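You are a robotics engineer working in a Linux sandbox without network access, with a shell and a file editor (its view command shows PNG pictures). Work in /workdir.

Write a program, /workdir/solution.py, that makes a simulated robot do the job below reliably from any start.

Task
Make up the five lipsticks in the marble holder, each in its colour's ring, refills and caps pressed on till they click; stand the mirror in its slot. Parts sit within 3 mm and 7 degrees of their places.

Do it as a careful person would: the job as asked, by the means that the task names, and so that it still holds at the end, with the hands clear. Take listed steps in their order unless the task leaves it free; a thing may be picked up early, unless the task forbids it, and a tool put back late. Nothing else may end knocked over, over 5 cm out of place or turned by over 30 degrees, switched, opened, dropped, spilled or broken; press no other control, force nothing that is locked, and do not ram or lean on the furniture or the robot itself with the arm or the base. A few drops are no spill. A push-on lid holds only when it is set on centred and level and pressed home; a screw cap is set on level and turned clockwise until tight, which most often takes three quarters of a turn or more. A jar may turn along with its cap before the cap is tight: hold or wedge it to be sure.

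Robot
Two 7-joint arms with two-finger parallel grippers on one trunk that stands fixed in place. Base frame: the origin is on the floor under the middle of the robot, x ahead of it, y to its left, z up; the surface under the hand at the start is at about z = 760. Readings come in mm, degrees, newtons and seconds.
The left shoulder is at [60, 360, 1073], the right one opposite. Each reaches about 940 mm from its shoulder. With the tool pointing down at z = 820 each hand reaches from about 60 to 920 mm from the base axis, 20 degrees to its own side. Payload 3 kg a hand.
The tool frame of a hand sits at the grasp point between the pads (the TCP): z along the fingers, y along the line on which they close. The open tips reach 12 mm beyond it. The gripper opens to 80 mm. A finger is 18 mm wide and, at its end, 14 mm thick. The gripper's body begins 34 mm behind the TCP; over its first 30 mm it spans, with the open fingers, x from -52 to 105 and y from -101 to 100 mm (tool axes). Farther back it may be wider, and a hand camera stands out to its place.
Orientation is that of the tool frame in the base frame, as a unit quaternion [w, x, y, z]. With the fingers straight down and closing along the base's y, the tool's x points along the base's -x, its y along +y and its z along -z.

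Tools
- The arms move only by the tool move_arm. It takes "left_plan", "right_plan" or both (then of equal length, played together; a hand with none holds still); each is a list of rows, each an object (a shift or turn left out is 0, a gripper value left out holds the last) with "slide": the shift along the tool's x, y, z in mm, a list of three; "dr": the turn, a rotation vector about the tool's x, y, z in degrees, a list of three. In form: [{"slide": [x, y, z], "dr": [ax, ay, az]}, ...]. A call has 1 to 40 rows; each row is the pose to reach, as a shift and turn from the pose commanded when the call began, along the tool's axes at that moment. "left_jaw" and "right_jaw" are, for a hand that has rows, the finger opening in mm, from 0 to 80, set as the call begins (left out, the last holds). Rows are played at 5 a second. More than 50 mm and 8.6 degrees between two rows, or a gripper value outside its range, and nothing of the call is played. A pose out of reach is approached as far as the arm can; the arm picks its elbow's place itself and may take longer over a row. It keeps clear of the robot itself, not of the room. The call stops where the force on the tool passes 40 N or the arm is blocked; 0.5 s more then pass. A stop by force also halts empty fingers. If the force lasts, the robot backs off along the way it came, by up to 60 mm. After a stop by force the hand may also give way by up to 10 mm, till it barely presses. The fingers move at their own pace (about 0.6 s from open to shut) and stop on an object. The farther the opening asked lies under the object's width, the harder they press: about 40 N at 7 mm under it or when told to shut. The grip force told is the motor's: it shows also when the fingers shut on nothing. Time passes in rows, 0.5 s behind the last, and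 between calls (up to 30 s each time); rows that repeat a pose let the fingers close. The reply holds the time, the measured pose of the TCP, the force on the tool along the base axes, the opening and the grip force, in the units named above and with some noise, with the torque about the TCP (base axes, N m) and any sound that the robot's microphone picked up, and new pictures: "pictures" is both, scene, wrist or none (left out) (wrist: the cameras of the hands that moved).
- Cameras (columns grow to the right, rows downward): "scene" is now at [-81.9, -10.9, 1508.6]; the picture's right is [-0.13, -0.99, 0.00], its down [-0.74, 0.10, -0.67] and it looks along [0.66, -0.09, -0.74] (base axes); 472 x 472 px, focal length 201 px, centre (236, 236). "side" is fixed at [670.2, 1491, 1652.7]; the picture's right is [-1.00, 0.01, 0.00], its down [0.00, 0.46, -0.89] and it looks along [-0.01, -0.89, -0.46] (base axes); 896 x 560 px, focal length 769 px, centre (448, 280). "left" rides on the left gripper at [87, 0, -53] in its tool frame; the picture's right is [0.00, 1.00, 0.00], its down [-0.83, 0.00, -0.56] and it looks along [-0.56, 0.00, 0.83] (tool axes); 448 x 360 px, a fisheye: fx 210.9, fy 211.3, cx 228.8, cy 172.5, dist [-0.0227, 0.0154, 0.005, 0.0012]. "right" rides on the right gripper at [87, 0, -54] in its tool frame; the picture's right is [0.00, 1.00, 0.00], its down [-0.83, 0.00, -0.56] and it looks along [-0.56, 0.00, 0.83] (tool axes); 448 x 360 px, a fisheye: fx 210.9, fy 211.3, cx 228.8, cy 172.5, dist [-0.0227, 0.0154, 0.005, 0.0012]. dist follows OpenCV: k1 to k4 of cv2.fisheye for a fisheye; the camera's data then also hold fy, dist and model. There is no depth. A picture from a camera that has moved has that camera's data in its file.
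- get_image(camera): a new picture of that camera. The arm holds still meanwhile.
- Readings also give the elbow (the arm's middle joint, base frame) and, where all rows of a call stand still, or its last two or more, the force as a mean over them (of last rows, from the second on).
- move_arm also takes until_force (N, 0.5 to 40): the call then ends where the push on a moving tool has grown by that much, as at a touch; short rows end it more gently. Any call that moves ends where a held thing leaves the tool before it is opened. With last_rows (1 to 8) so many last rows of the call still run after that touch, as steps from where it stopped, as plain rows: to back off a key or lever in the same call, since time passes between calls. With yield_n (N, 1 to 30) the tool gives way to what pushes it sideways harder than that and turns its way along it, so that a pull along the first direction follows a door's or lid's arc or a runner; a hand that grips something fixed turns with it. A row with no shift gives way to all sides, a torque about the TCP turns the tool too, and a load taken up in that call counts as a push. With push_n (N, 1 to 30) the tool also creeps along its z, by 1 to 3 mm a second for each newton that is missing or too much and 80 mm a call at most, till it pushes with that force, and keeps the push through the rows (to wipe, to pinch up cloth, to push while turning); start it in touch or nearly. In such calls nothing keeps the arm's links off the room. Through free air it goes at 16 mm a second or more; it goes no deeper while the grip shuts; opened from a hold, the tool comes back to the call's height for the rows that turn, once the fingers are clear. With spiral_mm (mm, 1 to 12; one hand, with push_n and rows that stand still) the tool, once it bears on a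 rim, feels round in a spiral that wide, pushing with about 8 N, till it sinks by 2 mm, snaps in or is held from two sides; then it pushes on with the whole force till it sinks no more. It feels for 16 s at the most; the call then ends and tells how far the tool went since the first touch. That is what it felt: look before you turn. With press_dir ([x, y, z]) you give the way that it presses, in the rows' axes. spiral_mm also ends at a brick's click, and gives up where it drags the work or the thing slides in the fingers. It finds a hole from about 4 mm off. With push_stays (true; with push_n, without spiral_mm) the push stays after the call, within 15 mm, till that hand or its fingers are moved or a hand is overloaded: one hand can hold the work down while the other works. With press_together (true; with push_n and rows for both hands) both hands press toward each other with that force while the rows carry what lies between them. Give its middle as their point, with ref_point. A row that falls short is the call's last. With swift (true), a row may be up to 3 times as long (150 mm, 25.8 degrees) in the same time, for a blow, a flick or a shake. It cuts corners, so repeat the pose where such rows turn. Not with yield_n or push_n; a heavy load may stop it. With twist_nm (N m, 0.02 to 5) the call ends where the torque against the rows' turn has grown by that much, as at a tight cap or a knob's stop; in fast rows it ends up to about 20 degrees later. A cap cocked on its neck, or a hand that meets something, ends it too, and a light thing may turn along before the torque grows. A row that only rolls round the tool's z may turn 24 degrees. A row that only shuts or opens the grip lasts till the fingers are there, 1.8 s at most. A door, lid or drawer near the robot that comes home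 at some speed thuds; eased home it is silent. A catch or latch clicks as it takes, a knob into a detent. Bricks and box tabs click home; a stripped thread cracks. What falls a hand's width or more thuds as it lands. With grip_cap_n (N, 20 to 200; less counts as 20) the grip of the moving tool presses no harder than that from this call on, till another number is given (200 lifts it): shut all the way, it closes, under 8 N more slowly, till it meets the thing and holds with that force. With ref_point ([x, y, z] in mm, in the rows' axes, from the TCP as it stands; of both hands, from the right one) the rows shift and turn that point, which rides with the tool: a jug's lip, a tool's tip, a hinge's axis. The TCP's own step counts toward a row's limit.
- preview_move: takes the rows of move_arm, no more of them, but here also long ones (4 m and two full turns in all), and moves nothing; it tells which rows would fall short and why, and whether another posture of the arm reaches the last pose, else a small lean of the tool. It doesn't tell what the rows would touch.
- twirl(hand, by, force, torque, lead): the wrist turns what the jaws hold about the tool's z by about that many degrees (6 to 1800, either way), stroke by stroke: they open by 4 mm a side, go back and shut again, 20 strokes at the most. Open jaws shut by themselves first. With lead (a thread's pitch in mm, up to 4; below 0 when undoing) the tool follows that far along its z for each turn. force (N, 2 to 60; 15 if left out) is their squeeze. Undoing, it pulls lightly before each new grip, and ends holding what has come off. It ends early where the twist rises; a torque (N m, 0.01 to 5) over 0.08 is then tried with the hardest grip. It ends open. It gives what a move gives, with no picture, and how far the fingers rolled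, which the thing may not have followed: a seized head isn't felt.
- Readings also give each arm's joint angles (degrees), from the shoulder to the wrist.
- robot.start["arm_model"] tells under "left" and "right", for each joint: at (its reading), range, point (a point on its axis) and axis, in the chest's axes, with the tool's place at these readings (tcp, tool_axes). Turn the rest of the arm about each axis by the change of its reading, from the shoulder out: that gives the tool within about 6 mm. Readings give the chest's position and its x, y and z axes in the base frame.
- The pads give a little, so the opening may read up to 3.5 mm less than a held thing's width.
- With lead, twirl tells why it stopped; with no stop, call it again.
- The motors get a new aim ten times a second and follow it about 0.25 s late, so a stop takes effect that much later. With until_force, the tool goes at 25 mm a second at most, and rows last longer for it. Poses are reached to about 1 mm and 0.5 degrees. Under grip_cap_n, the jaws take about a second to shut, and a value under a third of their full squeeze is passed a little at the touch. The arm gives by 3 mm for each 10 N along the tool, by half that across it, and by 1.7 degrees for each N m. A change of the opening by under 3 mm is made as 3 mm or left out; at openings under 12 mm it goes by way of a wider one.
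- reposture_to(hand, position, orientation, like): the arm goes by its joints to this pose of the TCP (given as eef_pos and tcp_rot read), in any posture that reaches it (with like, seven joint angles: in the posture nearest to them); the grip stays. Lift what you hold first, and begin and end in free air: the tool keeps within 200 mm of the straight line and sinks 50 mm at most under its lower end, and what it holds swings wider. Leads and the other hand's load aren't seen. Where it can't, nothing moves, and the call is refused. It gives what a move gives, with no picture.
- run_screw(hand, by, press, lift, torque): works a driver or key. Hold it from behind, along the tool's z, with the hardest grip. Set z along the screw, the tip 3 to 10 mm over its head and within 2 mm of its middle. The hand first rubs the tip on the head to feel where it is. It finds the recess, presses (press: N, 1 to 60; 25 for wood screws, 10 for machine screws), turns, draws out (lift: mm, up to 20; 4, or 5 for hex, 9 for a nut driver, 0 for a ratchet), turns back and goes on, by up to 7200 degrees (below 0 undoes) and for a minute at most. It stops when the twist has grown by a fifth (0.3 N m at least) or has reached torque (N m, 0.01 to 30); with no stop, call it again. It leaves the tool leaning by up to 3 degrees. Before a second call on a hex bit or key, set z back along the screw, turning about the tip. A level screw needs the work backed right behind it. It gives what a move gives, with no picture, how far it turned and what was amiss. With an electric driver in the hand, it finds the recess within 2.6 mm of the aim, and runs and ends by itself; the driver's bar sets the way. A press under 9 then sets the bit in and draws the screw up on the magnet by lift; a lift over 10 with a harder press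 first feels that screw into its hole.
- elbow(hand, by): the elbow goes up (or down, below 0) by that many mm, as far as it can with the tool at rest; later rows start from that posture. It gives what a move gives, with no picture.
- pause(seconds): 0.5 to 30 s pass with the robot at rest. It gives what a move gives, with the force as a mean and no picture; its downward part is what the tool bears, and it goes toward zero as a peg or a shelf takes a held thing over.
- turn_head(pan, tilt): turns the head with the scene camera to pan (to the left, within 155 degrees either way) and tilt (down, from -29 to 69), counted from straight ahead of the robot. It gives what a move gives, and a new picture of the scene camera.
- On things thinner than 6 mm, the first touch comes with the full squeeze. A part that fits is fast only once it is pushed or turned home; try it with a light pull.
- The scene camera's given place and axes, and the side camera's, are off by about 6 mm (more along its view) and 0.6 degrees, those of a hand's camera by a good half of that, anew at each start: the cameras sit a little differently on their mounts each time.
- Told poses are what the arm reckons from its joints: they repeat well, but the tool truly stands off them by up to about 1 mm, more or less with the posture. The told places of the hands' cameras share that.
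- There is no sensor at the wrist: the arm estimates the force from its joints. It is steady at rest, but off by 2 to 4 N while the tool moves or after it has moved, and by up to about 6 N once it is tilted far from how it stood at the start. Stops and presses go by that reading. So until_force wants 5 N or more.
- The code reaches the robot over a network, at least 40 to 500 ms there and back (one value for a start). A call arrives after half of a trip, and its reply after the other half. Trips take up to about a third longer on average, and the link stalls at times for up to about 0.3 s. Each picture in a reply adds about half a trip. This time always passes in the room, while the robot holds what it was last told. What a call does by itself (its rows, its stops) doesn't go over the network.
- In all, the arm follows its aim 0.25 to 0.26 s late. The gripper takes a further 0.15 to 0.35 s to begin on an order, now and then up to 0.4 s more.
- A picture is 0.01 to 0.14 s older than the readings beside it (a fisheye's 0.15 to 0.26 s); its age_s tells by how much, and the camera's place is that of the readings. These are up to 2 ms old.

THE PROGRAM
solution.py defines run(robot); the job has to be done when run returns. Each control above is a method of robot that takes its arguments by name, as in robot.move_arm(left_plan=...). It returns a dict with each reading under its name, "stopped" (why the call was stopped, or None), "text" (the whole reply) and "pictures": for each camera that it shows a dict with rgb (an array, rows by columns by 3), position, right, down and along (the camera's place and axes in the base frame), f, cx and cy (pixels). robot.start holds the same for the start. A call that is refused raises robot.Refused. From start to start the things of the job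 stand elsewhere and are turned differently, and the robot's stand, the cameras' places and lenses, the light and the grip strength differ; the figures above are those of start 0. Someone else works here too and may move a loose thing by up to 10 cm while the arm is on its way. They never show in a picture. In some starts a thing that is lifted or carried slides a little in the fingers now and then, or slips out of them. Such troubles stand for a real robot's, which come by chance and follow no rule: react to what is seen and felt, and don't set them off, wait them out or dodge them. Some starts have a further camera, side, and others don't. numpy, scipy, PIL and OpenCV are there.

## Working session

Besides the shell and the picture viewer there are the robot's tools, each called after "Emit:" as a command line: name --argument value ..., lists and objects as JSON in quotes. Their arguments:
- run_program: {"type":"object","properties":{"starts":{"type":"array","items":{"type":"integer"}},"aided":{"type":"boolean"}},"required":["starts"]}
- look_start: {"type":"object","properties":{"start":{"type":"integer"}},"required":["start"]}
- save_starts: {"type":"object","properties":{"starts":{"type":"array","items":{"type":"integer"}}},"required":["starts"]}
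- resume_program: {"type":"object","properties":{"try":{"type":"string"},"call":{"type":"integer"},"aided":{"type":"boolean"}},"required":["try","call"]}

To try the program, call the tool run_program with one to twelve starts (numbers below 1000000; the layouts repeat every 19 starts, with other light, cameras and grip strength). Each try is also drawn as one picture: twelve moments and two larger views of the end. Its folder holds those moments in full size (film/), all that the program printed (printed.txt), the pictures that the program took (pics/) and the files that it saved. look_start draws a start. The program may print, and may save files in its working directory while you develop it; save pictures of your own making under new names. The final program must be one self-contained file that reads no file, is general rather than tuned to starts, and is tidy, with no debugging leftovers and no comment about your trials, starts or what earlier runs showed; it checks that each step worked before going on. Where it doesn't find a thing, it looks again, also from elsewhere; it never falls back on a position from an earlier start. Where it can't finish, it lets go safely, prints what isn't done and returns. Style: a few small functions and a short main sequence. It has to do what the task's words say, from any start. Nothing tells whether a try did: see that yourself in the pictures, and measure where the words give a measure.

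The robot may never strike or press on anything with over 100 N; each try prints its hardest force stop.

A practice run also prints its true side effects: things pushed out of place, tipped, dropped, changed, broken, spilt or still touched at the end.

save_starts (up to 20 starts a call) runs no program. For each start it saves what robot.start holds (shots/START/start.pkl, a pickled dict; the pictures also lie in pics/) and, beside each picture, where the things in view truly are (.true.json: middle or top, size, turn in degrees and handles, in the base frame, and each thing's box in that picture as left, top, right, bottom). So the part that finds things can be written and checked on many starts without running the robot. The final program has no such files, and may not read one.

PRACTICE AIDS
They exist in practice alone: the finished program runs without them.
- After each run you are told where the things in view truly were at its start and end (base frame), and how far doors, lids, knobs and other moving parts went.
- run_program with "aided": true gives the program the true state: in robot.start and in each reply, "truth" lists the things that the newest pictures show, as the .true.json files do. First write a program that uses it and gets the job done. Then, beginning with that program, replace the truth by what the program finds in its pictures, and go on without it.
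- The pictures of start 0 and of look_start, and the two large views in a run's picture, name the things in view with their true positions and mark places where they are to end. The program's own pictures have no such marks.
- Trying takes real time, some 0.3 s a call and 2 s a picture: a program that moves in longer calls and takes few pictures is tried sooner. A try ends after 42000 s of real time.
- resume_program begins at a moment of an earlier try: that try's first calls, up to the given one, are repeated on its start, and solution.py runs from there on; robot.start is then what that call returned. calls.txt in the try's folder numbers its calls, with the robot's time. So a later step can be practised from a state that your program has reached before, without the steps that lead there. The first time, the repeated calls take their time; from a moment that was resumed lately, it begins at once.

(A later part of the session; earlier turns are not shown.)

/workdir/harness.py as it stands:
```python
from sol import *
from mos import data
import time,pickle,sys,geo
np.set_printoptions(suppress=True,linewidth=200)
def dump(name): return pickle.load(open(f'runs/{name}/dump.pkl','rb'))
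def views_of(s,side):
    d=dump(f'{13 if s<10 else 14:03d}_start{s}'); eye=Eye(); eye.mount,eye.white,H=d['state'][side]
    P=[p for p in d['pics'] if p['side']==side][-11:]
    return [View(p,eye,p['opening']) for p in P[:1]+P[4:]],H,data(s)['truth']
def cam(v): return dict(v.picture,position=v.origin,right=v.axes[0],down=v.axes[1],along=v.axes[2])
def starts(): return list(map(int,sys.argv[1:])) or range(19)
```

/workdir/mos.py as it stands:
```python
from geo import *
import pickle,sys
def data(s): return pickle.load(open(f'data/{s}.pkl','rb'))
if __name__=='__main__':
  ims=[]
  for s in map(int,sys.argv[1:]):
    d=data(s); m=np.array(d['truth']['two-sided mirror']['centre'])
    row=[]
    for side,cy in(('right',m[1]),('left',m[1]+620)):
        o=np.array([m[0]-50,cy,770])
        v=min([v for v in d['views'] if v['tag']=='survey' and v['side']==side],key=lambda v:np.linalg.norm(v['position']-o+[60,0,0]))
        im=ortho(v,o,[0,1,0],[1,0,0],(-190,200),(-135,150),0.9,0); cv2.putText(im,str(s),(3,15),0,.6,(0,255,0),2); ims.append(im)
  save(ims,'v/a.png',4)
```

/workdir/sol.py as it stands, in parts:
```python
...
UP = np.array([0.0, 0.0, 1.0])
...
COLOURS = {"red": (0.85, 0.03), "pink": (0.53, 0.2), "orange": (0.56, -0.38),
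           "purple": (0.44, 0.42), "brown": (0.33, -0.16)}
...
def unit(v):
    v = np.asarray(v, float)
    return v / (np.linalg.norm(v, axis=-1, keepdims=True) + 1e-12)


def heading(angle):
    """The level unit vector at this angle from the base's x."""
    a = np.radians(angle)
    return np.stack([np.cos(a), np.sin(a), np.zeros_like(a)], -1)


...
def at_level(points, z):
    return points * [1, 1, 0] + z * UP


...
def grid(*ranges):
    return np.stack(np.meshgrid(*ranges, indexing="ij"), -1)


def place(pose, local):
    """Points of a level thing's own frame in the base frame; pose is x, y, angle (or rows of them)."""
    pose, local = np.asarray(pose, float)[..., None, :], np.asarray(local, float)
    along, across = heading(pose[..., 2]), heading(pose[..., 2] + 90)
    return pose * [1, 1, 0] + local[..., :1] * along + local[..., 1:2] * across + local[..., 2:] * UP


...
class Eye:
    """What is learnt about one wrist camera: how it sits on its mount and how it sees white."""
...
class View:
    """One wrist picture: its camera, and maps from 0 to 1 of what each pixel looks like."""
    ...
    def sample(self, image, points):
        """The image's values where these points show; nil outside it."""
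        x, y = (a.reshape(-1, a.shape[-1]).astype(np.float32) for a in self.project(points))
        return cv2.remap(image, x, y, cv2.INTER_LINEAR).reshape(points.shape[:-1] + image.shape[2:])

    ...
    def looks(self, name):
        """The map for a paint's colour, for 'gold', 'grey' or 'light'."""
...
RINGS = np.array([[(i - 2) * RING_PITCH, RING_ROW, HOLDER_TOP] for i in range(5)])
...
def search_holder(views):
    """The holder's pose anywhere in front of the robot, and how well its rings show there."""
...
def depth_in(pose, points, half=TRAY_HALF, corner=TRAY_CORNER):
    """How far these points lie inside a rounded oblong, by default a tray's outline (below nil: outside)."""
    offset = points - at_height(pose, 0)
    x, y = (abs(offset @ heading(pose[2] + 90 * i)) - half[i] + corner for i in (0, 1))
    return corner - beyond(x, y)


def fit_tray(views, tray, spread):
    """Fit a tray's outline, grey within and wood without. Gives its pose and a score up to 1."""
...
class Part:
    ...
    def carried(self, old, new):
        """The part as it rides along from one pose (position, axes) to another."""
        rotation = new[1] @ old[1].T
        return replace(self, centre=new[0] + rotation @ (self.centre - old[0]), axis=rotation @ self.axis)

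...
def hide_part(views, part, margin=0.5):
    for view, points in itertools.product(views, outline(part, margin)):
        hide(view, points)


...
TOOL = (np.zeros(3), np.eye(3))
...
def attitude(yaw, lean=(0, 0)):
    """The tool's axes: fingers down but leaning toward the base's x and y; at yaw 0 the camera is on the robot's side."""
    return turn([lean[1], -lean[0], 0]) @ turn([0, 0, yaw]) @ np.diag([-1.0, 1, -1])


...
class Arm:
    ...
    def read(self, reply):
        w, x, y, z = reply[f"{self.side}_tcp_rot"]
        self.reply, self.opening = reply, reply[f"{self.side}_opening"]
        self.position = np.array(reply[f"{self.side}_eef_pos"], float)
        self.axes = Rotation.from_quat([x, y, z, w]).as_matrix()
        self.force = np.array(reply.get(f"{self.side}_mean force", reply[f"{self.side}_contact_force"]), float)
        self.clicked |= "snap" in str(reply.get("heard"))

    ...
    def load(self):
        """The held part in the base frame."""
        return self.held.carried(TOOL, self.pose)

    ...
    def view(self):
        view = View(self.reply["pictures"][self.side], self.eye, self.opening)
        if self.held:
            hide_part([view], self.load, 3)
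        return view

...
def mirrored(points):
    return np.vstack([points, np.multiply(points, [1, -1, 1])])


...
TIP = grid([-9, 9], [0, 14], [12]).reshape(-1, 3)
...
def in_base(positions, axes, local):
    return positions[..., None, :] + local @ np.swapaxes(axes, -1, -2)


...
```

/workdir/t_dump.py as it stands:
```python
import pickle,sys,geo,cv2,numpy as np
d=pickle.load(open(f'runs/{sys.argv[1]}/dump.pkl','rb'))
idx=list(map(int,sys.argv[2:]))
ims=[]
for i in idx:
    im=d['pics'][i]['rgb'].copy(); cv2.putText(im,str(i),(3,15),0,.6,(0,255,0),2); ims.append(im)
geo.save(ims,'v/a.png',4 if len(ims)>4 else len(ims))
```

```bash
cd /workdir && grep -n 'TROUBLE' runs/019_start15/log.txt | head; python3 - <<'E'
L=open('/workdir/runs/019_start15/log.txt').read().split('\n')
i=[k for k,l in enumerate(L) if 'TROUBLE' in l][0]
for l in L[i-28:i+14]: print(l[:230])
E
```

```text
178:TROUBLE the fingers met something
366:TROUBLE the right hand fell short
  #103  t255.6 l 12 [442.6, -7.6, 921.0] F [0.6, 0.4, -1.3] w 20.7 29.9 q [-83 -16 127 130  20  42 -70] pic41 
holder [430.51  -6.24  82.03] [-1.81  0.09  0.42] 0.96
held [-0.  -0.  11.9] [ 0.  0. -1.] slid [ 0.   -1.24 -0.14] 0.82 free [-1.79 -1.21  0.76] [0.02 0.   0.  ] 0.85
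  #104  t258.4 l 9 [440.3, -7.2, 837.0] F [0.3, 1.4, -1.0] w 20.7 29.8 q [-91 -28 137 130  34  34 -75] 
  #105  t259.4 l 1 [440.6, -8.3, 832.3] F [0.0, 1.2, -1.4] w 20.7 30.0 q [-92 -28 138 130  35  34 -75] 
  #106  t260.3 l 1 [440.5, -7.2, 824.6] F [0.2, 1.5, -0.6] w 20.7 30.1 q [-92 -30 139 129  36  34 -76] 
  #107  t265.1 l 20 [440.8, -7.4, 800.2] F [1.4, 1.1, -1.7] w 20.7 29.4 q [-94 -33 142 128  39  32 -78] {'until_force': 7} stopped in row 20 (left hand): touch's line, as far along as the tool got
tap [ 0.3   0.37 -0.06] [ 1.4  1.1 -1.7] 20.7
  #108  t267.2 l 5 [440.8, -7.4, 800.2] F [0.4, 1.0, -2.7] w 29.7 0.0 q [-94 -33 142 128  39  32 -78] {'left_jaw': 29.7}
  #109  t269.2 l 6 [439.8, -7.4, 919.7] F [1.1, -0.5, -2.2] w 29.7 0.0 q [-81 -17 125 130  20  42 -65] 
  #110  t271.4 l 3 [440.2, -7.2, 919.8] F [0.6, 0.8, -0.9] w 80.1 0.1 q [-81 -17 125 130  20  42 -65] pic42 {'left_jaw': 80.0}
seated orange case True
  option purple case in -0.71
== purple case in right -0.71 None
snapshot 3
  #111  t275.2 l 11 [409.0, 328.0, 1080.3] F [1.4, 1.4, -1.3] w 80.1 0.0 q [-118   55  133  149  -38   78  -51] 
  #112 reposture_to t280.7 l 0 [409.2, 328.0, 1120.3] F [0.5, 2.2, -1.7] w 80.1 0.1 q [  6 -38   0 146   0  71 -84] {'hand': 'left', 'position': [np.float64(409.0), np.float64(328.0), np.float64(1120.3)], 'orientation': [0.001, 0.
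  #113  t282.8 r 7 [488.2, -194.2, 920.2] F [1.0, -2.2, -1.1] w 80.1 0.0 q [ -2   0  23 144   0  36 -22] 
  #114  t284.2 r 3 [487.6, -195.1, 899.6] F [-0.6, -0.6, 0.3] w 80.1 0.1 q [ -2   2  22 145  -2  33 -21] pic43 {'right_jaw': 80.0}
  #115  t287.1 r 10 [487.9, -194.9, 900.0] F [0.3, -0.4, -2.1] w 80.1 0.0 q [  -3    2   24  145   -2   33 -101] 
  #116  t288.5 r 3 [487.9, -194.5, 882.4] F [1.9, -0.8, 1.0] w 80.1 0.1 q [ -3   5  24 146  -5  29 -99] pic44 {'right_jaw': 80.0}
sight purple case [ 488.24 -194.54  785.5 ] [0. 0. 1.] moved [0.08 0.56 0.  ] q 0.46 0.39
grasp [303.28   0.29  32.1    0.32   0.     5.74] -0.71 [ 488.07 -194.27  797.1 ] 123.28 [ 0.16 -0.24] 33.49
  #117 preview_move tNone  every row is in reach
  #118  t291.7 r 3 [488.0, -194.6, 869.0] F [0.0, -1.4, -2.3] w 33.9 0.0 q [ -3   7  23 146  -6  28 -97] {'right_jaw': 33.48527824355042}
  #119  t294.8 r 10 [488.2, -194.4, 821.3] F [2.1, -1.1, -2.9] w 33.9 0.1 q [  0  15  19 145 -14  21 -92] {'until_force': 7} stopped in row 10 (right hand): touch's line, as far along as the tool got
  #120  t296.0 r 2 [487.8, -194.6, 829.1] F [-0.5, -1.5, -2.6] w 33.9 0.1 q [ -1  14  20 145 -13  22 -92] 
  #121  t297.8 r 5 [488.4, -193.1, 920.6] F [-0.2, -0.9, -0.3] w 33.9 0.3 q [  -4   -1   25  145    0   36 -102] 
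TROUBLE the fingers met something
  #122  t298.7 l 1 [409.1, 328.0, 1120.4] F [0.1, -0.7, -1.2] w 80.1 0.0 q [  6 -38   0 146   0  71 -84] 
  #123  t299.7 r 1 [488.3, -193.2, 920.3] F [0.2, -1.3, -0.2] w 33.9 0.1 q [  -4   -1   25  145    0   36 -102] 
  #124  t301.9 r 7 [409.9, -331.9, 1080.7] F [-1.3, -0.2, -0.3] w 33.9 0.2 q [-10 -37  13 151   9  65 -93] 
  #125  t302.9 l 1 [409.1, 328.1, 1120.4] F [-0.8, 0.0, -0.7] w 80.1 0.0 q [  6 -38   0 146   0  71 -84] {'left_jaw': 80.0}
  #126  t306.2 l 13 [489.6, 148.2, 979.2] F [0.6, 1.3, -0.5] w 80.1 0.1 q [  27   -4   -1  139    0   46 -144] pic45 
  #127  t308.8 l 8 [489.9, 328.0, 1040.7] F [2.1, -0.4, -1.3] w 80.1 0.0 q [  17  -18  -12  143   -5   55 -162] pic46 
  #128  t312.3 l 13 [449.8, 267.6, 1000.5] F [1.2, 1.2, -0.9] w 80.1 0.1 q [ 10 -20   4 151   2  49 -78] pic47 
  #129  t316.0 l 14 [499.9, 248.6, 979.5] F [0.7, 1.2, -0.8] w 80.1 0.1 q [ -1  -9  15 143   3  45  12] pic48 
  #130  t318.5 l 8 [500.2, 427.8, 1069.6] F [0.5, 1.3, -0.5] w 80.1 0.0 q [ -9 -17   1 138   0  60  -9] pic49 
  #131  t320.8 l 7 [390.1, 327.8, 1040.3] F [1.5, 1.1, -1.0] w 80.1 0.1 q [ -4 -38   9 158   7  60   0] pic50 
  #132  t323.4 l 8 [389.7, 147.8, 979.3] F [0.3, 0.5, -0.5] w 80.1 0.1 q [  5 -22  28 154  14  46  22] pic51 
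  #133  t325.7 l 7 [430.3, -1.8, 990.1] F [0.7, 0.7, -1.3] w 80.1 0.1 q [  6   1  39 130  -1  49  45] pic52 
  #134  t327.0 l 2 [429.9, -1.3, 1039.5] F [1.1, 1.4, -1.0] w 80.1 0.1 q [  6  -4  38 127   3  56  42] 
```

```bash
cd /workdir && sed -n 186,204p runs/019_start1/log.txt | cut -c1-260; sed -n 246,266p runs/019_start1/log.txt | cut -c1-260;  sed -n 279,292p runs/019_start1/log.txt | cut -c1-260; sed -n 345,380p runs/019_start15/log.txt | cut -c1-200
```

```text
snapshot 4
  #125  t284.2 r 3 [519.7, -21.1, 999.3] F [-0.6, 1.9, 0.3] w 80.0 0.0 q [ 23  10  14 116  -7  57 -48] 
  #126  t286.6 r 9 [510.6, -310.3, 1080.7] F [0.0, 2.9, 0.3] w 80.0 0.0 q [  9 -17  -2 135  -1  61 -83] 
  #127  t288.4 l 6 [513.9, 426.7, 919.8] F [-0.9, 0.6, 0.3] w 80.0 0.0 q [-10   0   2 144   1  36 -99] 
  #128  t289.7 l 3 [514.2, 427.2, 899.6] F [0.3, 0.6, -1.2] w 80.0 0.0 q [-10   2   2 145  -1  33 -98] pic46 {'left_jaw': 80.0}
  #129  t292.4 l 10 [514.7, 427.5, 900.0] F [-0.5, 0.3, -0.6] w 80.0 0.0 q [ -8   2   0 145   0  33 -18] 
  #130  t293.6 l 3 [515.1, 426.4, 882.5] F [-1.0, 0.3, -0.8] w 80.0 0.1 q [ -8   5   0 145   1  30 -20] pic47 {'left_jaw': 80.0}
sight brown case [513.61 428.01 785.5 ] [0. 0. 1.] moved [-1.05  0.91  0.  ] q 0.61 0.72
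grasp [170.4    0.06  32.08   0.46   0.     6.06] -0.69 [514.06 427.94 797.08] -9.6 [-0.05  0.01] 34.0
  #131 preview_move tNone  every row is in reach
  #132  t295.9 l 3 [513.9, 428.0, 868.7] F [-1.6, -0.8, 0.5] w 33.6 0.0 q [ -8   7  -1 146   0  28 -18] {'left_jaw': 34.0}
  #133  t298.5 l 10 [514.4, 428.4, 819.2] F [-0.6, -0.6, 0.0] w 33.6 0.1 q [ -8  15  -1 145   0  20 -18] {'until_force': 7}
  #134  t301.0 l 9 [513.6, 428.0, 797.0] F [-1.0, -0.7, 0.9] w 33.6 0.2 q [ -8  18   0 144   0  17 -18] {'until_force': 7}
  #135  t303.0 l 5 [513.7, 428.0, 797.0] F [-0.9, -0.8, 0.8] w 20.6 29.8 q [ -8  18   0 144   0  17 -18] {'left_jaw': 0.0}
  #136  t304.2 l 3 [514.0, 428.1, 818.9] F [-0.4, 0.3, -1.9] w 20.6 29.8 q [ -8  15   0 145   0  20 -18] 
  #137  t306.0 l 6 [512.9, 427.9, 920.3] F [-1.8, 0.6, -0.4] w 20.6 29.8 q [ -8  -1  -1 145   0  36 -18] 
  #138  t308.0 l 17 [516.0, 195.0, 920.5] F [-0.9, 0.6, -0.3] w 0.0 23.9 q [  7   3  13 140  -2  37  11] pic48  heard: thud stopped in row 8 (left hand): the held thing left the tool; the commanded pose is now the measured one
TROUBLE the left hand was stopped: stopped in row 8 (left hand): the held thing left the tool; the commanded pose is now the measured one
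  #139  t308.9 r 1 [511.2, -309.4, 1081.1] F [1.5, 2.6, 0.8] w 80.0 0.2 q [  9 -17  -2 135  -1  61 -83] 
snapshot 5
  #164  t383.7 l 6 [517.4, 256.1, 919.7] F [-0.9, -0.6, -0.5] w 79.6 0.1 q [ 12   1   1 143   0  36 -77] 
  #165  t384.9 l 3 [516.4, 255.5, 899.5] F [-0.3, -0.4, 0.1] w 79.6 0.1 q [ 12   4   1 143   0  33 -76] pic65 {'left_jaw': 80.0}
  #166  t387.6 l 10 [516.4, 256.0, 899.8] F [-0.8, 0.0, -1.5] w 79.6 0.0 q [ 15   3  -2 144   0  33   4] 
  #167  t388.8 l 3 [516.6, 255.6, 882.7] F [-0.6, 0.8, -0.9] w 79.6 0.1 q [ 15   6  -2 144   0  31   3] pic66 {'left_jaw': 80.0}
sight brown case [516.28 253.98 785.5 ] [0. 0. 1.] moved [ 0.43 -2.04  0.  ] q 0.5 0.75
grasp [167.62  -0.    32.05   0.3   -0.     5.98] -0.68 [516.58 253.92 797.05] -12.38 [ 0. -0.] 33.96
  #168 preview_move tNone  every row is in reach
  #169  t391.6 l 3 [516.1, 254.3, 868.9] F [-1.2, 0.7, 0.8] w 33.6 0.1 q [ 14   8  -1 144   1  29   0] {'left_jaw': 33.95816076578269}
  #170  t394.2 l 10 [517.0, 254.4, 819.5] F [-1.8, -0.1, 0.6] w 33.6 0.0 q [ 14  16  -1 143   1  22   0] {'until_force': 7}
  #171  t396.6 l 9 [516.2, 253.8, 796.0] F [-0.5, 0.0, 0.2] w 33.6 0.0 q [ 14  20  -1 142   1  18   0] {'until_force': 7}
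  #172  t397.8 l 5 [516.3, 253.8, 796.5] F [-0.9, -0.6, -0.5] w 21.6 30.6 q [ 14  20  -1 142   1  18   0] {'left_jaw': 0.0} stopped in row 1 (left hand): the force on the tool passed its limit at 40 N (the readings are from after the stop); the commanded pose 
  #173  t399.0 l 3 [516.3, 253.8, 818.8] F [-1.6, 0.1, -2.2] w 21.6 0.0 q [ 14  16  -1 143   1  21   0] 
  #174  t400.8 l 6 [516.0, 252.8, 920.5] F [-0.3, -1.0, -1.3] w 21.6 0.0 q [ 14   1  -1 143   0  37   1] 
  #175  t403.9 l 12 [518.9, -65.4, 919.4] F [-2.0, -0.5, 0.2] w 21.6 0.1 q [ 33  24  10 110  -6  47  36] pic67 
  #176  t406.9 l 12 [519.4, -64.9, 920.0] F [-1.1, 0.1, -0.8] w 21.6 0.0 q [ 21  25  23 110 -13  48 -38] pic68 
holder [531.18  23.9  268.6 ] [-0.04  1.64 -0.12] 0.94
held [ 0.01  0.   11.  ] [ 0. -0. -1.] slid [  0.09  51.64 -23.08] 0.0 free [  0.57  51.27 -21.62] [-0.15  0.    0.01] 0.0
  #177  t409.5 l 9 [518.9, -64.2, 838.1] F [-1.6, 0.8, -1.5] w 21.6 0.1 q [ 24  34  20 110 -18  40 -36] 
  #178  t410.3 l 1 [519.0, -64.0, 830.2] F [-1.3, 0.3, -0.2] w 21.6 0.0 q [ 24  35  20 110 -18  38 -36] 
  #179  t411.2 l 1 [519.1, -63.3, 824.1] F [-1.3, 1.2, -0.7] w 21.6 0.0 q [ 24  35  20 110 -18  38 -36] 
snapshot 6
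  #184  t430.4 l 16 [415.0, 484.8, 918.7] F [-1.0, 0.9, -0.6] w 79.6 0.0 q [-14 -14  -6 160  -2  34 -63] 
  #185  t431.6 l 3 [416.5, 484.3, 900.3] F [-0.8, 0.2, -0.7] w 79.6 0.1 q [-14 -10  -6 160  -2  30 -62] pic70 {'left_jaw': 80.0}
  #186  t434.5 l 11 [416.7, 484.7, 899.9] F [-0.6, 1.2, -1.2] w 79.6 0.1 q [  -4  -10  -16  159   -5   32 -140] 
  #187  t435.7 l 3 [415.9, 485.6, 874.4] F [-1.1, 0.0, -1.2] w 79.6 0.3 q [  -4   -5  -17  160   -2   27 -142] pic71 {'left_jaw': 80.0}
sight purple refill [404.44 469.91 768.2 ] [-0.56 -0.83  0.  ] moved [-0.87  0.53  0.  ] q 0.71 0.84
grasp [ 90.07 -89.82   6.49  -7.31  -0.     1.83] -3.57 [413.73 483.56 775.51] -124.28 [0.17 0.11] 20.06
  #188 preview_move tNone  every row is in reach
  #189  t438.9 l 4 [413.8, 483.3, 847.4] F [-2.5, 0.0, -0.4] w 19.8 0.1 q [  -3    0  -16  161    0   19 -143] {'left_jaw': 20.06254396822584}
  #190  t441.5 l 10 [414.2, 483.0, 797.9] F [-0.9, -0.3, -1.3] w 19.8 0.0 q [  -5   11  -11  159   11   10 -151] {'until_force': 7}
  #191  t443.7 l 9 [414.1, 483.3, 783.0] F [-1.2, 0.0, 1.5] w 19.8 0.6 q [  -8   14   -8  158   14    8 -154] {'until_force': 7} stopped in row 8 (left hand): touch's line, as far along as the tool got
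  #192  t444.6 l 1 [414.2, 483.5, 790.6] F [-0.3, 0.2, -1.1] w 19.8 0.1 q [  -7   12   -9  159   12    9 -152] 
  #193  t446.6 l 7 [413.3, 483.4, 919.9] F [-0.8, 0.4, -1.2] w 19.8 0.0 q [  -5  -14  -16  160   -7   34 -138] 
TROUBLE the fingers met something
  #228 preview_move tNone  every row is in reach
  #229  t574.0 r 3 [432.8, -229.3, 853.1] F [0.5, -3.2, -1.6] w 32.2 0.0 q [ 29   3  -7 152 -25  33 -45] {'right_jaw': 32.2805966319555}
  #230  t577.0 r 11 [433.4, -228.7, 802.7] F [-0.7, -0.1, -0.6] w 32.2 0.0 q [ 32  13 -11 151 -27  25 -41] {'until_force': 7}
  #231  t579.6 r 9 [433.9, -235.1, 781.7] F [0.6, -1.9, 0.3] w 32.2 0.0 q [ 32  17 -12 150 -29  22 -40] {'until_force': 7}
  #232  t581.8 r 5 [433.8, -235.0, 781.7] F [0.5, -2.0, 0.4] w 15.1 30.4 q [ 32  17 -12 150 -29  22 -40] {'right_jaw': 0.0}
  #233  t583.2 r 3 [433.1, -229.6, 802.7] F [-2.1, -1.5, -2.7] w 15.1 29.8 q [ 32  13 -11 151 -28  25 -41] 
  #234  t585.2 r 6 [433.8, -230.1, 920.2] F [-0.4, -1.8, -1.6] w 15.1 29.6 q [ 31  -8  -8 151 -21  44 -49] 
  #235  t599.5 r 13 [353.3, -258.7, 919.5] F [-0.2, 0.9, -0.9] w 15.1 29.5 q [ -27  -59   72  174   76   48 -207] 
  #236  t601.6 r 7 [353.9, -258.0, 837.0] F [1.2, -0.6, -1.4] w 15.1 29.6 q [ -24    2   64  172   65  -12 -209] 
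  #237  t604.4 r 10 [354.0, -258.2, 787.9] F [1.7, -0.4, -0.8] w 15.1 30.0 q [  -8   20   40  172   43  -29 -196] {'until_force': 7}
  #238  t607.0 r 10 [353.5, -258.4, 781.4] F [0.7, 0.0, 0.0] w 15.1 30.2 q [  -2   21   33  172   38  -29 -191] {'until_force': 7} stopped in row 9 (right hand): touch's line, as far along as the tool
  #239  t608.9 r 5 [353.5, -258.4, 781.5] F [0.5, 0.0, 0.1] w 24.9 0.0 q [  -2   21   33  172   38  -29 -191] {'right_jaw': 25.1}
  #240  t610.4 r 3 [348.2, -259.4, 802.8] F [3.2, -2.2, -0.9] w 24.9 0.0 q [ -12   15   46  174   46  -26 -196] 
  #241  t611.6 r 6 [347.9, -258.7, 836.6] F [0.3, -0.3, -1.8] w 24.9 0.1 q [ -45    4   85  173   66  -14 -209]  right hand out of reach, approached as far as the arm can: row 2 (row 2: joint 4, 7 at 
  option red refill passed -78.53
  option pink refill passed -17.48
  option orange refill passed -1.42
== orange refill passed right -1.42 None
snapshot 8
  #242  t615.9 r 2 [348.0, -258.4, 838.7] F [0.7, 1.9, -1.3] w 24.9 0.2 q [ -53    2   94  173   67  -13 -210]  right hand out of reach, approached as far as the arm can: row 1 (row 1: joint 4, 7 at i
  #243  t616.9 r 2 [348.0, -258.3, 838.6] F [0.8, 1.8, -1.3] w 24.9 0.0 q [ -53    2   94  173   67  -13 -210]  right hand out of reach, approached as far as the arm can: row 1 (row 1: joint 4, 7 at i
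TROUBLE the right hand fell short
  #244  t617.9 l 1 [410.8, 328.1, 1080.8] F [0.8, 0.5, -2.5] w 32.2 0.0 q [-18 -38  21 151  14  66 -97] 
  #245  t619.0 r 5 [348.1, -258.5, 839.2] F [1.1, -1.6, -2.6] w 24.9 0.1 q [ -58    2   99  173   67  -12 -210]  right hand out of reach, approached as far as the arm can: row 1 (row 1: joint 4, 7 at 
  #246  t620.0 r 3 [348.1, -258.5, 839.2] F [1.0, -1.5, -2.5] w 24.9 0.1 q [ -58    2   99  173   67  -12 -210]  right hand out of reach, approached as far as the arm can: row 1 (row 1: joint 4, 7 at 
  #247  t621.1 r 3 [348.2, -258.5, 839.2] F [1.0, -1.5, -2.6] w 24.9 0.1 q [ -58    2   99  173   67  -12 -210]  right hand out of reach, approached as far as the arm can: row 1 (row 1: joint 4, 7 at 
Traceback (most recent call last):
  File "solution.py", line 1678, in run
    fit_next(scene, arms, kind)
    ~~~~~~~~^^^^^^^^^^^^^^^^^^^
  File "solution.py", line 1643, in fit_next
    pick(scene, plan)
    ~~~~^^^^^^^^^^^^^
  File "solution.py", line 1452, in pick
    arm, part, plan = plan.arm, plan.part, approach(scene, plan)
                                           ~~~~~~~~^^^^^^^^^^^^^
```

```bash
cd /workdir && python3 - <<'E'
import pickle
d=pickle.load(open('runs/019_start9/dump.pkl','rb'))
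print([(n['tag'],n['pic'],n.get('placed',[None])[-1]) for n in d['state']['notes'] if n['tag'] in('seated','mirror','mirror held','mirror placed')])
E
grep -n 'mirror' runs/019_start2/log.txt | cut -c1-200; grep -n '^tray' runs/019_start2/log.txt
```

```text
[('seated', 30, ('case', 'red')), ('seated', 35, ('case', 'pink')), ('seated', 40, ('case', 'orange')), ('seated', 45, ('case', 'purple')), ('seated', 68, ('case', 'brown')), ('seated', 75, ('refill', 'red')), ('seated', 82, ('refill', 'purple')), ('seated', 91, ('refill', 'brown')), ('seated', 100, ('refill', 'pink')), ('seated', 109, ('refill', 'orange')), ('seated', 116, ('cap', 'red')), ('seated', 123, ('cap', 'pink')), ('seated', 130, ('cap', 'orange')), ('seated', 137, ('cap', 'purple')), ('seated', 146, ('cap', 'brown')), ('mirror', 148, None), ('mirror held', 150, None), ('mirror placed', 151, None)]
25:mirror [688.8  535.26  32.35] 0.08
56:mirror [ 569.37 -330.09   90.02] 0.38
447:mirror [689.64 520.1   92.56] 0.05
465:mirror [ 569.1  -330.11   89.71] 0.4
898:mirror [ 561.11 -332.11   86.64] [-7.99 -2.   -3.08] 0.01
904:    take_mirror(scene, arm)
906:  File "solution.py", line 1608, in take_mirror
907:    raise Trouble("the mirror isn't where it was")
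908:<run_path>.Trouble: the mirror isn't where it was
24:tray [525.9  317.53  -2.67] 0.82
55:tray [ 513.74 -329.41    0.03] 0.61
446:tray [525.92 317.58  -2.72] 0.83
464:tray [ 513.72 -329.5     0.08] 0.57
```

```bash
cd /workdir && export OMP_NUM_THREADS=1 OPENBLAS_NUM_THREADS=1; python3 t_dump.py 019_start9 30 68 75 109 116 146 150 151
```

```text
(no output)
```

View /workdir/v/a.png

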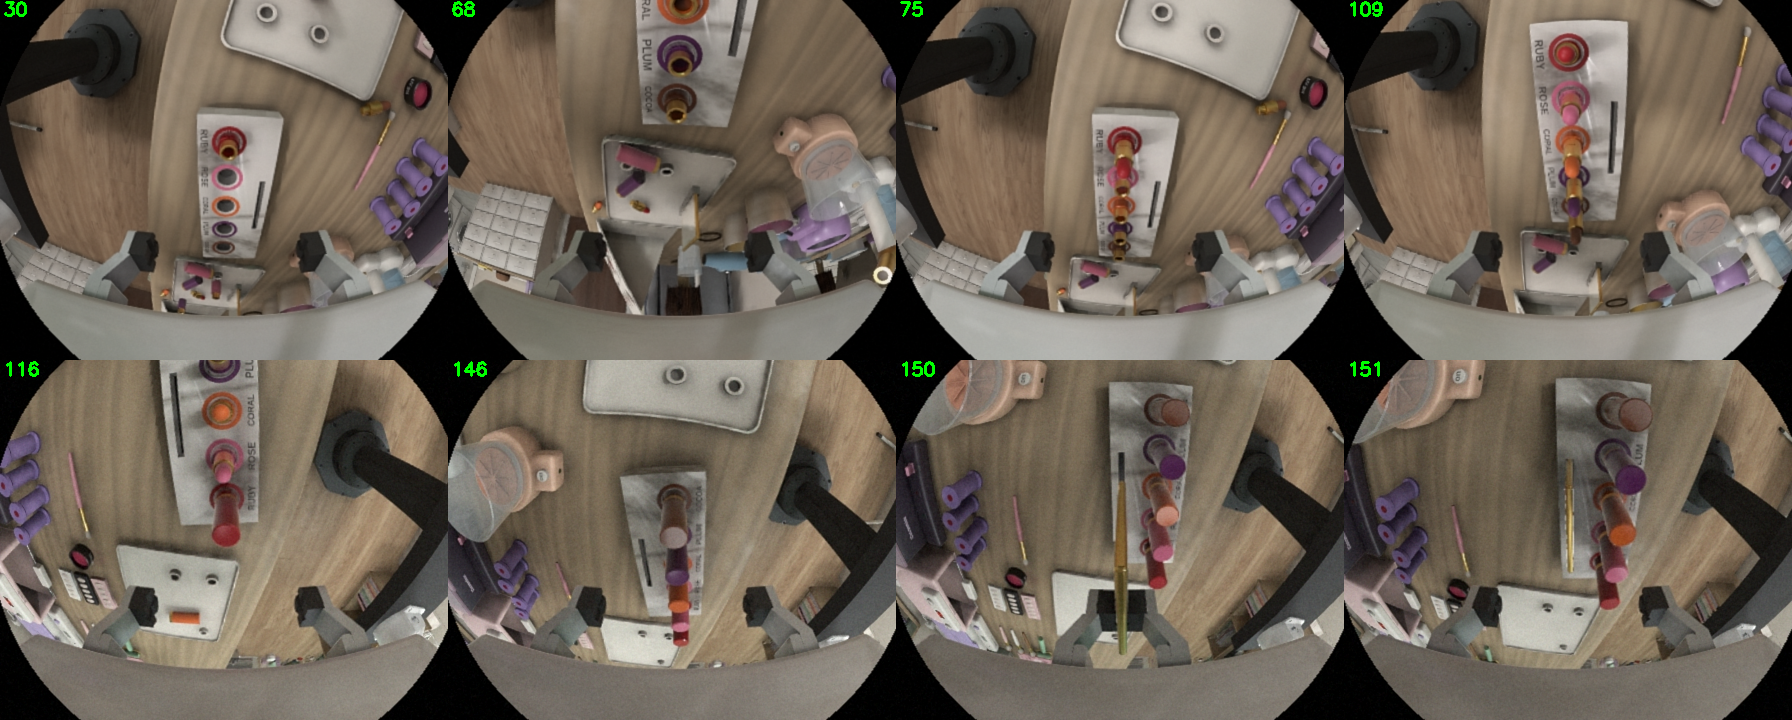

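```bash
cd /workdir && export OMP_NUM_THREADS=1 OPENBLAS_NUM_THREADS=1; cat > t_stack.py <<'E'
from harness import *
import glob,collections
def feats(view,colour,ring):
    facing = unit(at_level(view.origin - ring, 0))
    side=np.cross(UP,facing)
    def seen(name, radius, low, high):
        pts=at_level(ring + radius * facing, 0) + grid(np.arange(low,high,1.),[-3,0,3]).reshape(-1,2)@np.array([UP,side])
        return view.sample(view.looks(name), pts).mean(), view.sample(view.free,pts).mean()
    f=[seen('gold',8,800,808),seen(colour,6,829,838),seen(colour,9,812,824),seen('gold',9,812,824)]
    return [a for a,b in f],min(b for a,b in f),facing
R=collections.defaultdict(list)
for run in sys.argv[1:]:
    d=dump(run); N=d['state']['notes']; placed=[]
    for n,m in zip(N,N[1:]):
        if n['tag']=='held' and m['tag']=='seated':
            eye=Eye(); eye.mount,eye.white=d['state'][n['side']]
            p=d['pics'][n['pic']-1]; v=View(p,eye,p['opening'])
            w,x,y,z=p['rot']; pose=(np.array(p['tcp']),Rotation.from_quat([x,y,z,w]).as_matrix())
            hide_part([v],Part(**n['held']).carried(TOOL,pose),3)
            for c,ring in zip(COLOURS,place(m['holder'],RINGS)):
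                f,free,facing=feats(v,c,ring)
                lev=sum(k[1]==c for k in m['placed'][:-1])
                if free>0.95 and abs(facing@heading(m['holder'][2]))<0.75: R[lev].append((f,run,c,n['pic']-1))
for lev in sorted(R):
    F=np.array([r[0] for r in R[lev]]); print(lev,len(F)); print(np.round(np.percentile(F,[0,5,50,95,100],axis=0).T,2))
    if lev: print([r[1:] for r in R[lev] if r[0][0]<.3 and lev==1 or lev>1 and r[0][1]<.4])
E
python3 t_stack.py 019_start1 019_start2 019_start6 019_start9 019_start18 019_start15
```

```text
0 66
[[0.   0.   0.   0.   0.  ]
 [0.   0.   0.   0.11 0.18]
 [0.   0.   0.01 0.46 0.62]
 [0.   0.   0.   0.   0.  ]]
1 86
[[0.   0.   0.38 0.91 1.  ]
 [0.   0.   0.   0.   0.14]
 [0.   0.   0.04 0.37 0.61]
 [0.   0.04 0.56 0.99 1.  ]]
[('019_start1', 'red', 33), ('019_start1', 'red', 38), ('019_start1', 'pink', 38), ('019_start1', 'purple', 67), ('019_start1', 'purple', 92), ('019_start1', 'brown', 92), ('019_start1', 'red', 101), ('019_start1', 'pink', 101), ('019_start1', 'pink', 110), ('019_start2', 'red', 33), ('019_start2', 'pink', 38), ('019_start2', 'pink', 55), ('019_start2', 'purple', 62), ('019_start2', 'red', 69), ('019_start2', 'pink', 69), ('019_start2', 'red', 96), ('019_start6', 'red', 33), ('019_start6', 'purple', 48), ('019_start6', 'pink', 71), ('019_start6', 'orange', 71), ('019_start9', 'red', 33), ('019_start9', 'red', 38), ('019_start9', 'pink', 38), ('019_start9', 'orange', 66), ('019_start9', 'purple', 66), ('019_start9', 'red', 73), ('019_start9', 'pink', 73), ('019_start9', 'purple', 80), ('019_start9', 'pink', 98), ('019_start9', 'orange', 107), ('019_start18', 'pink', 38), ('019_start18', 'purple', 55), ('019_start18', 'pink', 64), ('019_start18', 'purple', 82), ('019_start15', 'pink', 40)]
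2 66
[[0.   0.   0.51 1.   1.  ]
 [0.59 0.77 0.96 1.   1.  ]
 [0.   0.   0.   0.07 0.2 ]
 [0.57 0.71 1.   1.   1.  ]]
[]
3 28
[[0.   0.   0.   0.05 0.09]
 [0.54 0.79 1.   1.   1.  ]
 [0.55 0.59 1.   1.   1.  ]
 [0.   0.   0.   0.   0.  ]]
[]
```

```bash
cd /workdir && export OMP_NUM_THREADS=1 OPENBLAS_NUM_THREADS=1; sed -i "s/f=\[seen('gold',8,800,808)/f=[seen('gold',8,800,830)/; s/r\[0\]\[0\]<.3 and lev==1/r[0][0]<.15 and lev==1/" t_stack.py && python3 t_stack.py 019_start1 019_start2 019_start6 019_start9 019_start18 019_start15 | head -12
cat > t_hs.py <<'E'
from harness import *
for run in sys.argv[1:]:
    d=dump(run); N=d['state']['notes']
    n=[n for n in N if n['tag']=='seated'][-1]
    for side in ('left','right'):
        eye=Eye(); eye.mount,eye.white=d['state'][side]
        for i,p in enumerate(d['pics']):
            if p['side']==side and i>30 and p['tcp'][2]>985 and abs(p['tcp'][1]-n['holder'][1])<10 or i==n['pic'] and side==n['side']:
                v=View(p,eye,p['opening']); h,s=search_holder([v]); k=max([len(m['placed']) for m in N if m['tag']=='seated' and m['pic']<=i]+[0])
                print(run,side,i,k,np.round(h-n['holder'],1),round(s,2))
E
python3 t_hs.py 019_start1 019_start2 019_start6 019_start9 019_start18
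```

```text
0 66
[[0.   0.   0.   0.   0.  ]
 [0.   0.   0.   0.11 0.18]
 [0.   0.   0.01 0.46 0.62]
 [0.   0.   0.   0.   0.  ]]
1 86
[[0.   0.09 0.46 0.89 0.99]
 [0.   0.   0.   0.   0.14]
 [0.   0.   0.04 0.37 0.61]
 [0.   0.04 0.56 0.99 1.  ]]
[('019_start1', 'pink', 38), ('019_start1', 'brown', 92), ('019_start1', 'pink', 101), ('019_start1', 'pink', 110), ('019_start9', 'pink', 38), ('019_start9', 'pink', 73), ('019_start9', 'pink', 98), ('019_start18', 'pink', 64)]
2 66
019_start1 left 56 4 [0.7 1.8 1.3] 1.0
019_start1 left 79 5 [ 0.7  1.8 -0.7] 0.99
019_start1 left 124 8 [ 0.7  1.8 -0.7] 0.98
019_start1 left 140 8 [0.7 1.8 1.3] 0.98
019_start1 left 160 8 [0.7 1.8 1.3] 0.98
019_start1 left 180 8 [ 0.7  1.8 -0.7] 0.98
019_start1 left 200 8 [0.7 1.8 1.3] 0.97
019_start1 right 64 4 [ 0.7 -0.2  1.3] 1.0
019_start1 right 87 5 [ 0.7 -0.2  1.3] 1.0
019_start1 right 112 8 [ 0.7 -0.2  1.3] 0.87
019_start1 right 148 8 [ 0.7  1.8 -0.7] 0.99
019_start1 right 168 8 [ 0.7  1.8 -0.7] 0.99
019_start1 right 188 8 [ 0.7 -0.2  1.3] 0.99
019_start1 right 208 8 [ 0.7 -0.2  1.3] 0.99
019_start2 left 81 8 [-0.6 -1.5  0.2] 0.98
019_start2 left 144 15 [ 1.4 -1.5  0.2] 0.72
019_start2 right 89 8 [1.4 0.5 0.2] 0.96
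019_start6 left 141 14 [ 0.9  0.5 -0.5] 1.0
019_start6 left 156 15 [ 0.9  0.5 -0.5] 0.61
019_start6 right 92 9 [ 2.9  0.5 -0.5] 0.97
019_start6 right 149 14 [0.9 0.5 1.5] 0.98
019_start9 left 55 4 [-1.1  0.1 -0.6] 1.0
019_start9 right 63 4 [ 0.9  0.1 -0.6] 1.0
019_start9 right 146 15 [-11.1  64.1   1.4] 0.48
019_start18 left 110 9 [ 0.6 -0.3 -0.4] 0.98
019_start18 left 160 15 [  8.6 -48.3  -0.4] 0.42
019_start18 right 94 9 [ 2.6 -0.3 -0.4] 0.99
019_start18 right 118 9 [ 2.6 -0.3 -0.4] 0.99
```

```bash
cd /workdir && export OMP_NUM_THREADS=1 OPENBLAS_NUM_THREADS=1; sed -i "s/f=\[seen('gold',8,800,830)/f=[np.add(seen('gold',8,800,830),seen(colour,11,792,801))*[1,.5]/; s/r\[0\]\[0\]<.15 and lev==1/r[0][0]<.4 and lev==1/" t_stack.py && python3 t_stack.py 019_start1 019_start2 019_start6 019_start9 019_start18 019_start15 | head -12
```

```text
0 66
[[0.   0.   0.   0.   0.01]
 [0.   0.   0.   0.11 0.18]
 [0.   0.   0.01 0.46 0.62]
 [0.   0.   0.   0.   0.  ]]
1 86
[[0.   1.04 1.43 1.89 1.99]
 [0.   0.   0.   0.   0.14]
 [0.   0.   0.04 0.37 0.61]
 [0.   0.04 0.56 0.99 1.  ]]
[('019_start1', 'brown', 92)]
2 66
```

```bash
cd /workdir && export OMP_NUM_THREADS=1 OPENBLAS_NUM_THREADS=1; cat > t_refit.py <<'E'
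from harness import *
import re
for run in sys.argv[1:]:
    d=dump(run); L=open(f'runs/{run}/log.txt').read().split('\n'); pics=[]; out=[]
    for k,l in enumerate(L):
        if l.startswith('snapshot'): sc=d['state']['scenes'][int(l.split()[1])]
        pics+=list(map(int,re.findall(r'pic(\d+)',l)))
        if l.startswith('sight') and 'case' not in l:
            c=np.array(l[l.index('[')+1:l.index(']')].split(),float); side=d['pics'][pics[-1]]['side']
            tray=sc['trays'][side]
            dep=depth_in(tray,c)
            if abs(dep)>35: continue
            eye=Eye(); eye.mount,eye.white=d['state'][side]
            V=[View(d['pics'][i],eye,d['pics'][i]['opening']) for i in pics[-2:]]
            t,s=fit_tray(V,tray,1.2)
            moved=np.array(l[l.index('moved [')+7:].split(']')[0].split(),float)
            n=np.array([depth_in(tray,c+e)-dep for e in np.eye(3)])
            met=any('met something' in x for x in L[k:k+10])
            out.append(f'{dep:.0f}:{depth_in(t,c)-dep:+.1f}({-moved@n:+.1f}) {s:.2f}'+' MET'*met)
    print(run,' | '.join(out))
E
python3 t_refit.py 019_start1 019_start2 019_start6 019_start9 019_start18 019_start15
```

```text
019_start1 -25:+0.2(+1.0) 0.67 MET | -24:-0.2(+0.8) 0.64 | 19:+1.5(+0.2) 0.75 | -14:-1.6(+1.0) 0.80 | -18:-0.3(-0.1) 0.76 | -20:+0.3(-0.8) 0.77
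019_start2 -34:+1.8(-0.1) 0.92 | -32:-0.4(+1.2) 0.77 | -29:-0.2(-0.0) 0.80 MET | -29:+0.7(-0.1) 0.61 | -32:-1.1(+0.6) 0.82 | 25:-0.1(+0.4) 0.69 | 16:+1.1(+1.2) 0.60
019_start6 31:-0.0(-0.8) 0.73 | 23:+0.1(+0.6) 0.71 | 11:+0.6(+1.0) 0.86 | 16:+0.5(-0.5) 0.79 | 16:+0.8(-0.1) 0.77 | 30:+0.1(+0.1) 0.75 | -17:+0.8(+0.2) 0.86 | 11:+0.2(+77.0) 0.78
019_start9 -19:+0.2(+0.1) 0.80 | -18:+3.0(+0.2) 0.84 | -20:-0.6(+1.2) 0.66 | -28:+4.8(-0.0) 0.80 | 22:+1.1(-0.0) 0.67 | 28:-0.9(-2.1) 0.83
019_start18 28:+0.9(+2.0) 0.75 | 34:-0.3(+2.2) 0.64 | 33:+0.5(+0.4) 0.79 | -13:+0.1(-0.3) 0.66 | -25:+0.7(-0.5) 0.69 | 26:-0.1(-0.8) 0.71 | 16:+1.5(+0.9) 0.62 | 31:-0.2(+0.2) 0.65
019_start15 
```

```bash
cd /workdir && export OMP_NUM_THREADS=1 OPENBLAS_NUM_THREADS=1; cat > t_met.py <<'E'
from harness import *
import re
for run in sys.argv[1:]:
    d=dump(run); L=open(f'runs/{run}/log.txt').read().split('\n'); pics=[]
    for k,l in enumerate(L):
        if l.startswith('snapshot'): sc=d['state']['scenes'][int(l.split()[1])]
        pics+=list(map(int,re.findall(r'pic(\d+)',l)))
        if l.startswith('sight'): sight=l
        if l.startswith('grasp'): g=l; g0=k
        if 'met something' in l:
            nums=lambda s:[np.array(x.split(),float) for x in re.findall(r'\[([^\]]*)\]',s)]
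            row,pos,lean=nums(g); w=g.replace('[',' ').replace(']',' ').split(); op=float(w[-1]); yaw=float(w[-4])
            axes=attitude(yaw,lean); side=d['pics'][pics[-1]]['side']; tray=sc['trays'][side]
            tips=in_base(pos,axes,mirrored(TIP+[0,op/2,0]))
            print(run,pics[-2:],sight[:90],'\n ',g,'\n  tip depth',np.round(depth_in(tray,tips),1),np.round(tips[:,2],1))
            for x in L[g0+2:k-2]: print(x[:90])
E
python3 t_met.py 019_start1 019_start2 019_start6 019_start9 019_start18; python3 t_dump.py 019_start1 70 71
```

```text
019_start1 [70, 71] sight purple refill [404.44 469.91 768.2 ] [-0.56 -0.83  0.  ] moved [-0.87  0.53  0.  ] q 
  grasp [ 90.07 -89.82   6.49  -7.31  -0.     1.83] -3.57 [413.73 483.56 775.51] -124.28 [0.17 0.11] 20.06 
  tip depth [-15.2  -1.7 -22.9 -13.3 -35.1 -49.  -40.1 -53. ] [763.5 763.5 763.6 763.6 763.5 763.4 763.5 763.5]
  #189  t438.9 l 4 [413.8, 483.3, 847.4] F [-2.5, 0.0, -0.4] w 19.8 0.1 q [  -3    0  -16 
  #190  t441.5 l 10 [414.2, 483.0, 797.9] F [-0.9, -0.3, -1.3] w 19.8 0.0 q [  -5   11  -1
  #191  t443.7 l 9 [414.1, 483.3, 783.0] F [-1.2, 0.0, 1.5] w 19.8 0.6 q [  -8   14   -8  
019_start2 [72, 73] sight red refill [ 630.93 -207.53  768.2 ] [-0.32 -0.95  0.  ] moved [-0.03 -0.    0.  ] q 
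  grasp [274.64  92.53  14.82   9.37 -16.81   4.61] -1.95 [ 632.81 -199.53  777.54] 88.18 [ 3.6  -3.87] 32.19 
  tip depth [-26.4 -18.5 -15.8  -3.8 -52.6 -65.3 -46.5 -60.3] [764.  763.1 765.1 764.2 766.  767.  767.2 768.1]
  #299  t648.1 r 4 [631.0, -198.1, 849.0] F [-0.5, 1.0, 0.8] w 31.8 0.0 q [ 22  26  -6 120
  #300  t650.7 r 10 [632.0, -197.8, 800.2] F [0.0, 0.9, 0.9] w 31.8 0.1 q [ 22  32  -6 119
  #301  t653.3 r 10 [632.1, -199.0, 784.6] F [0.2, -0.2, 2.4] w 32.0 0.2 q [ 22  34  -5 11
```

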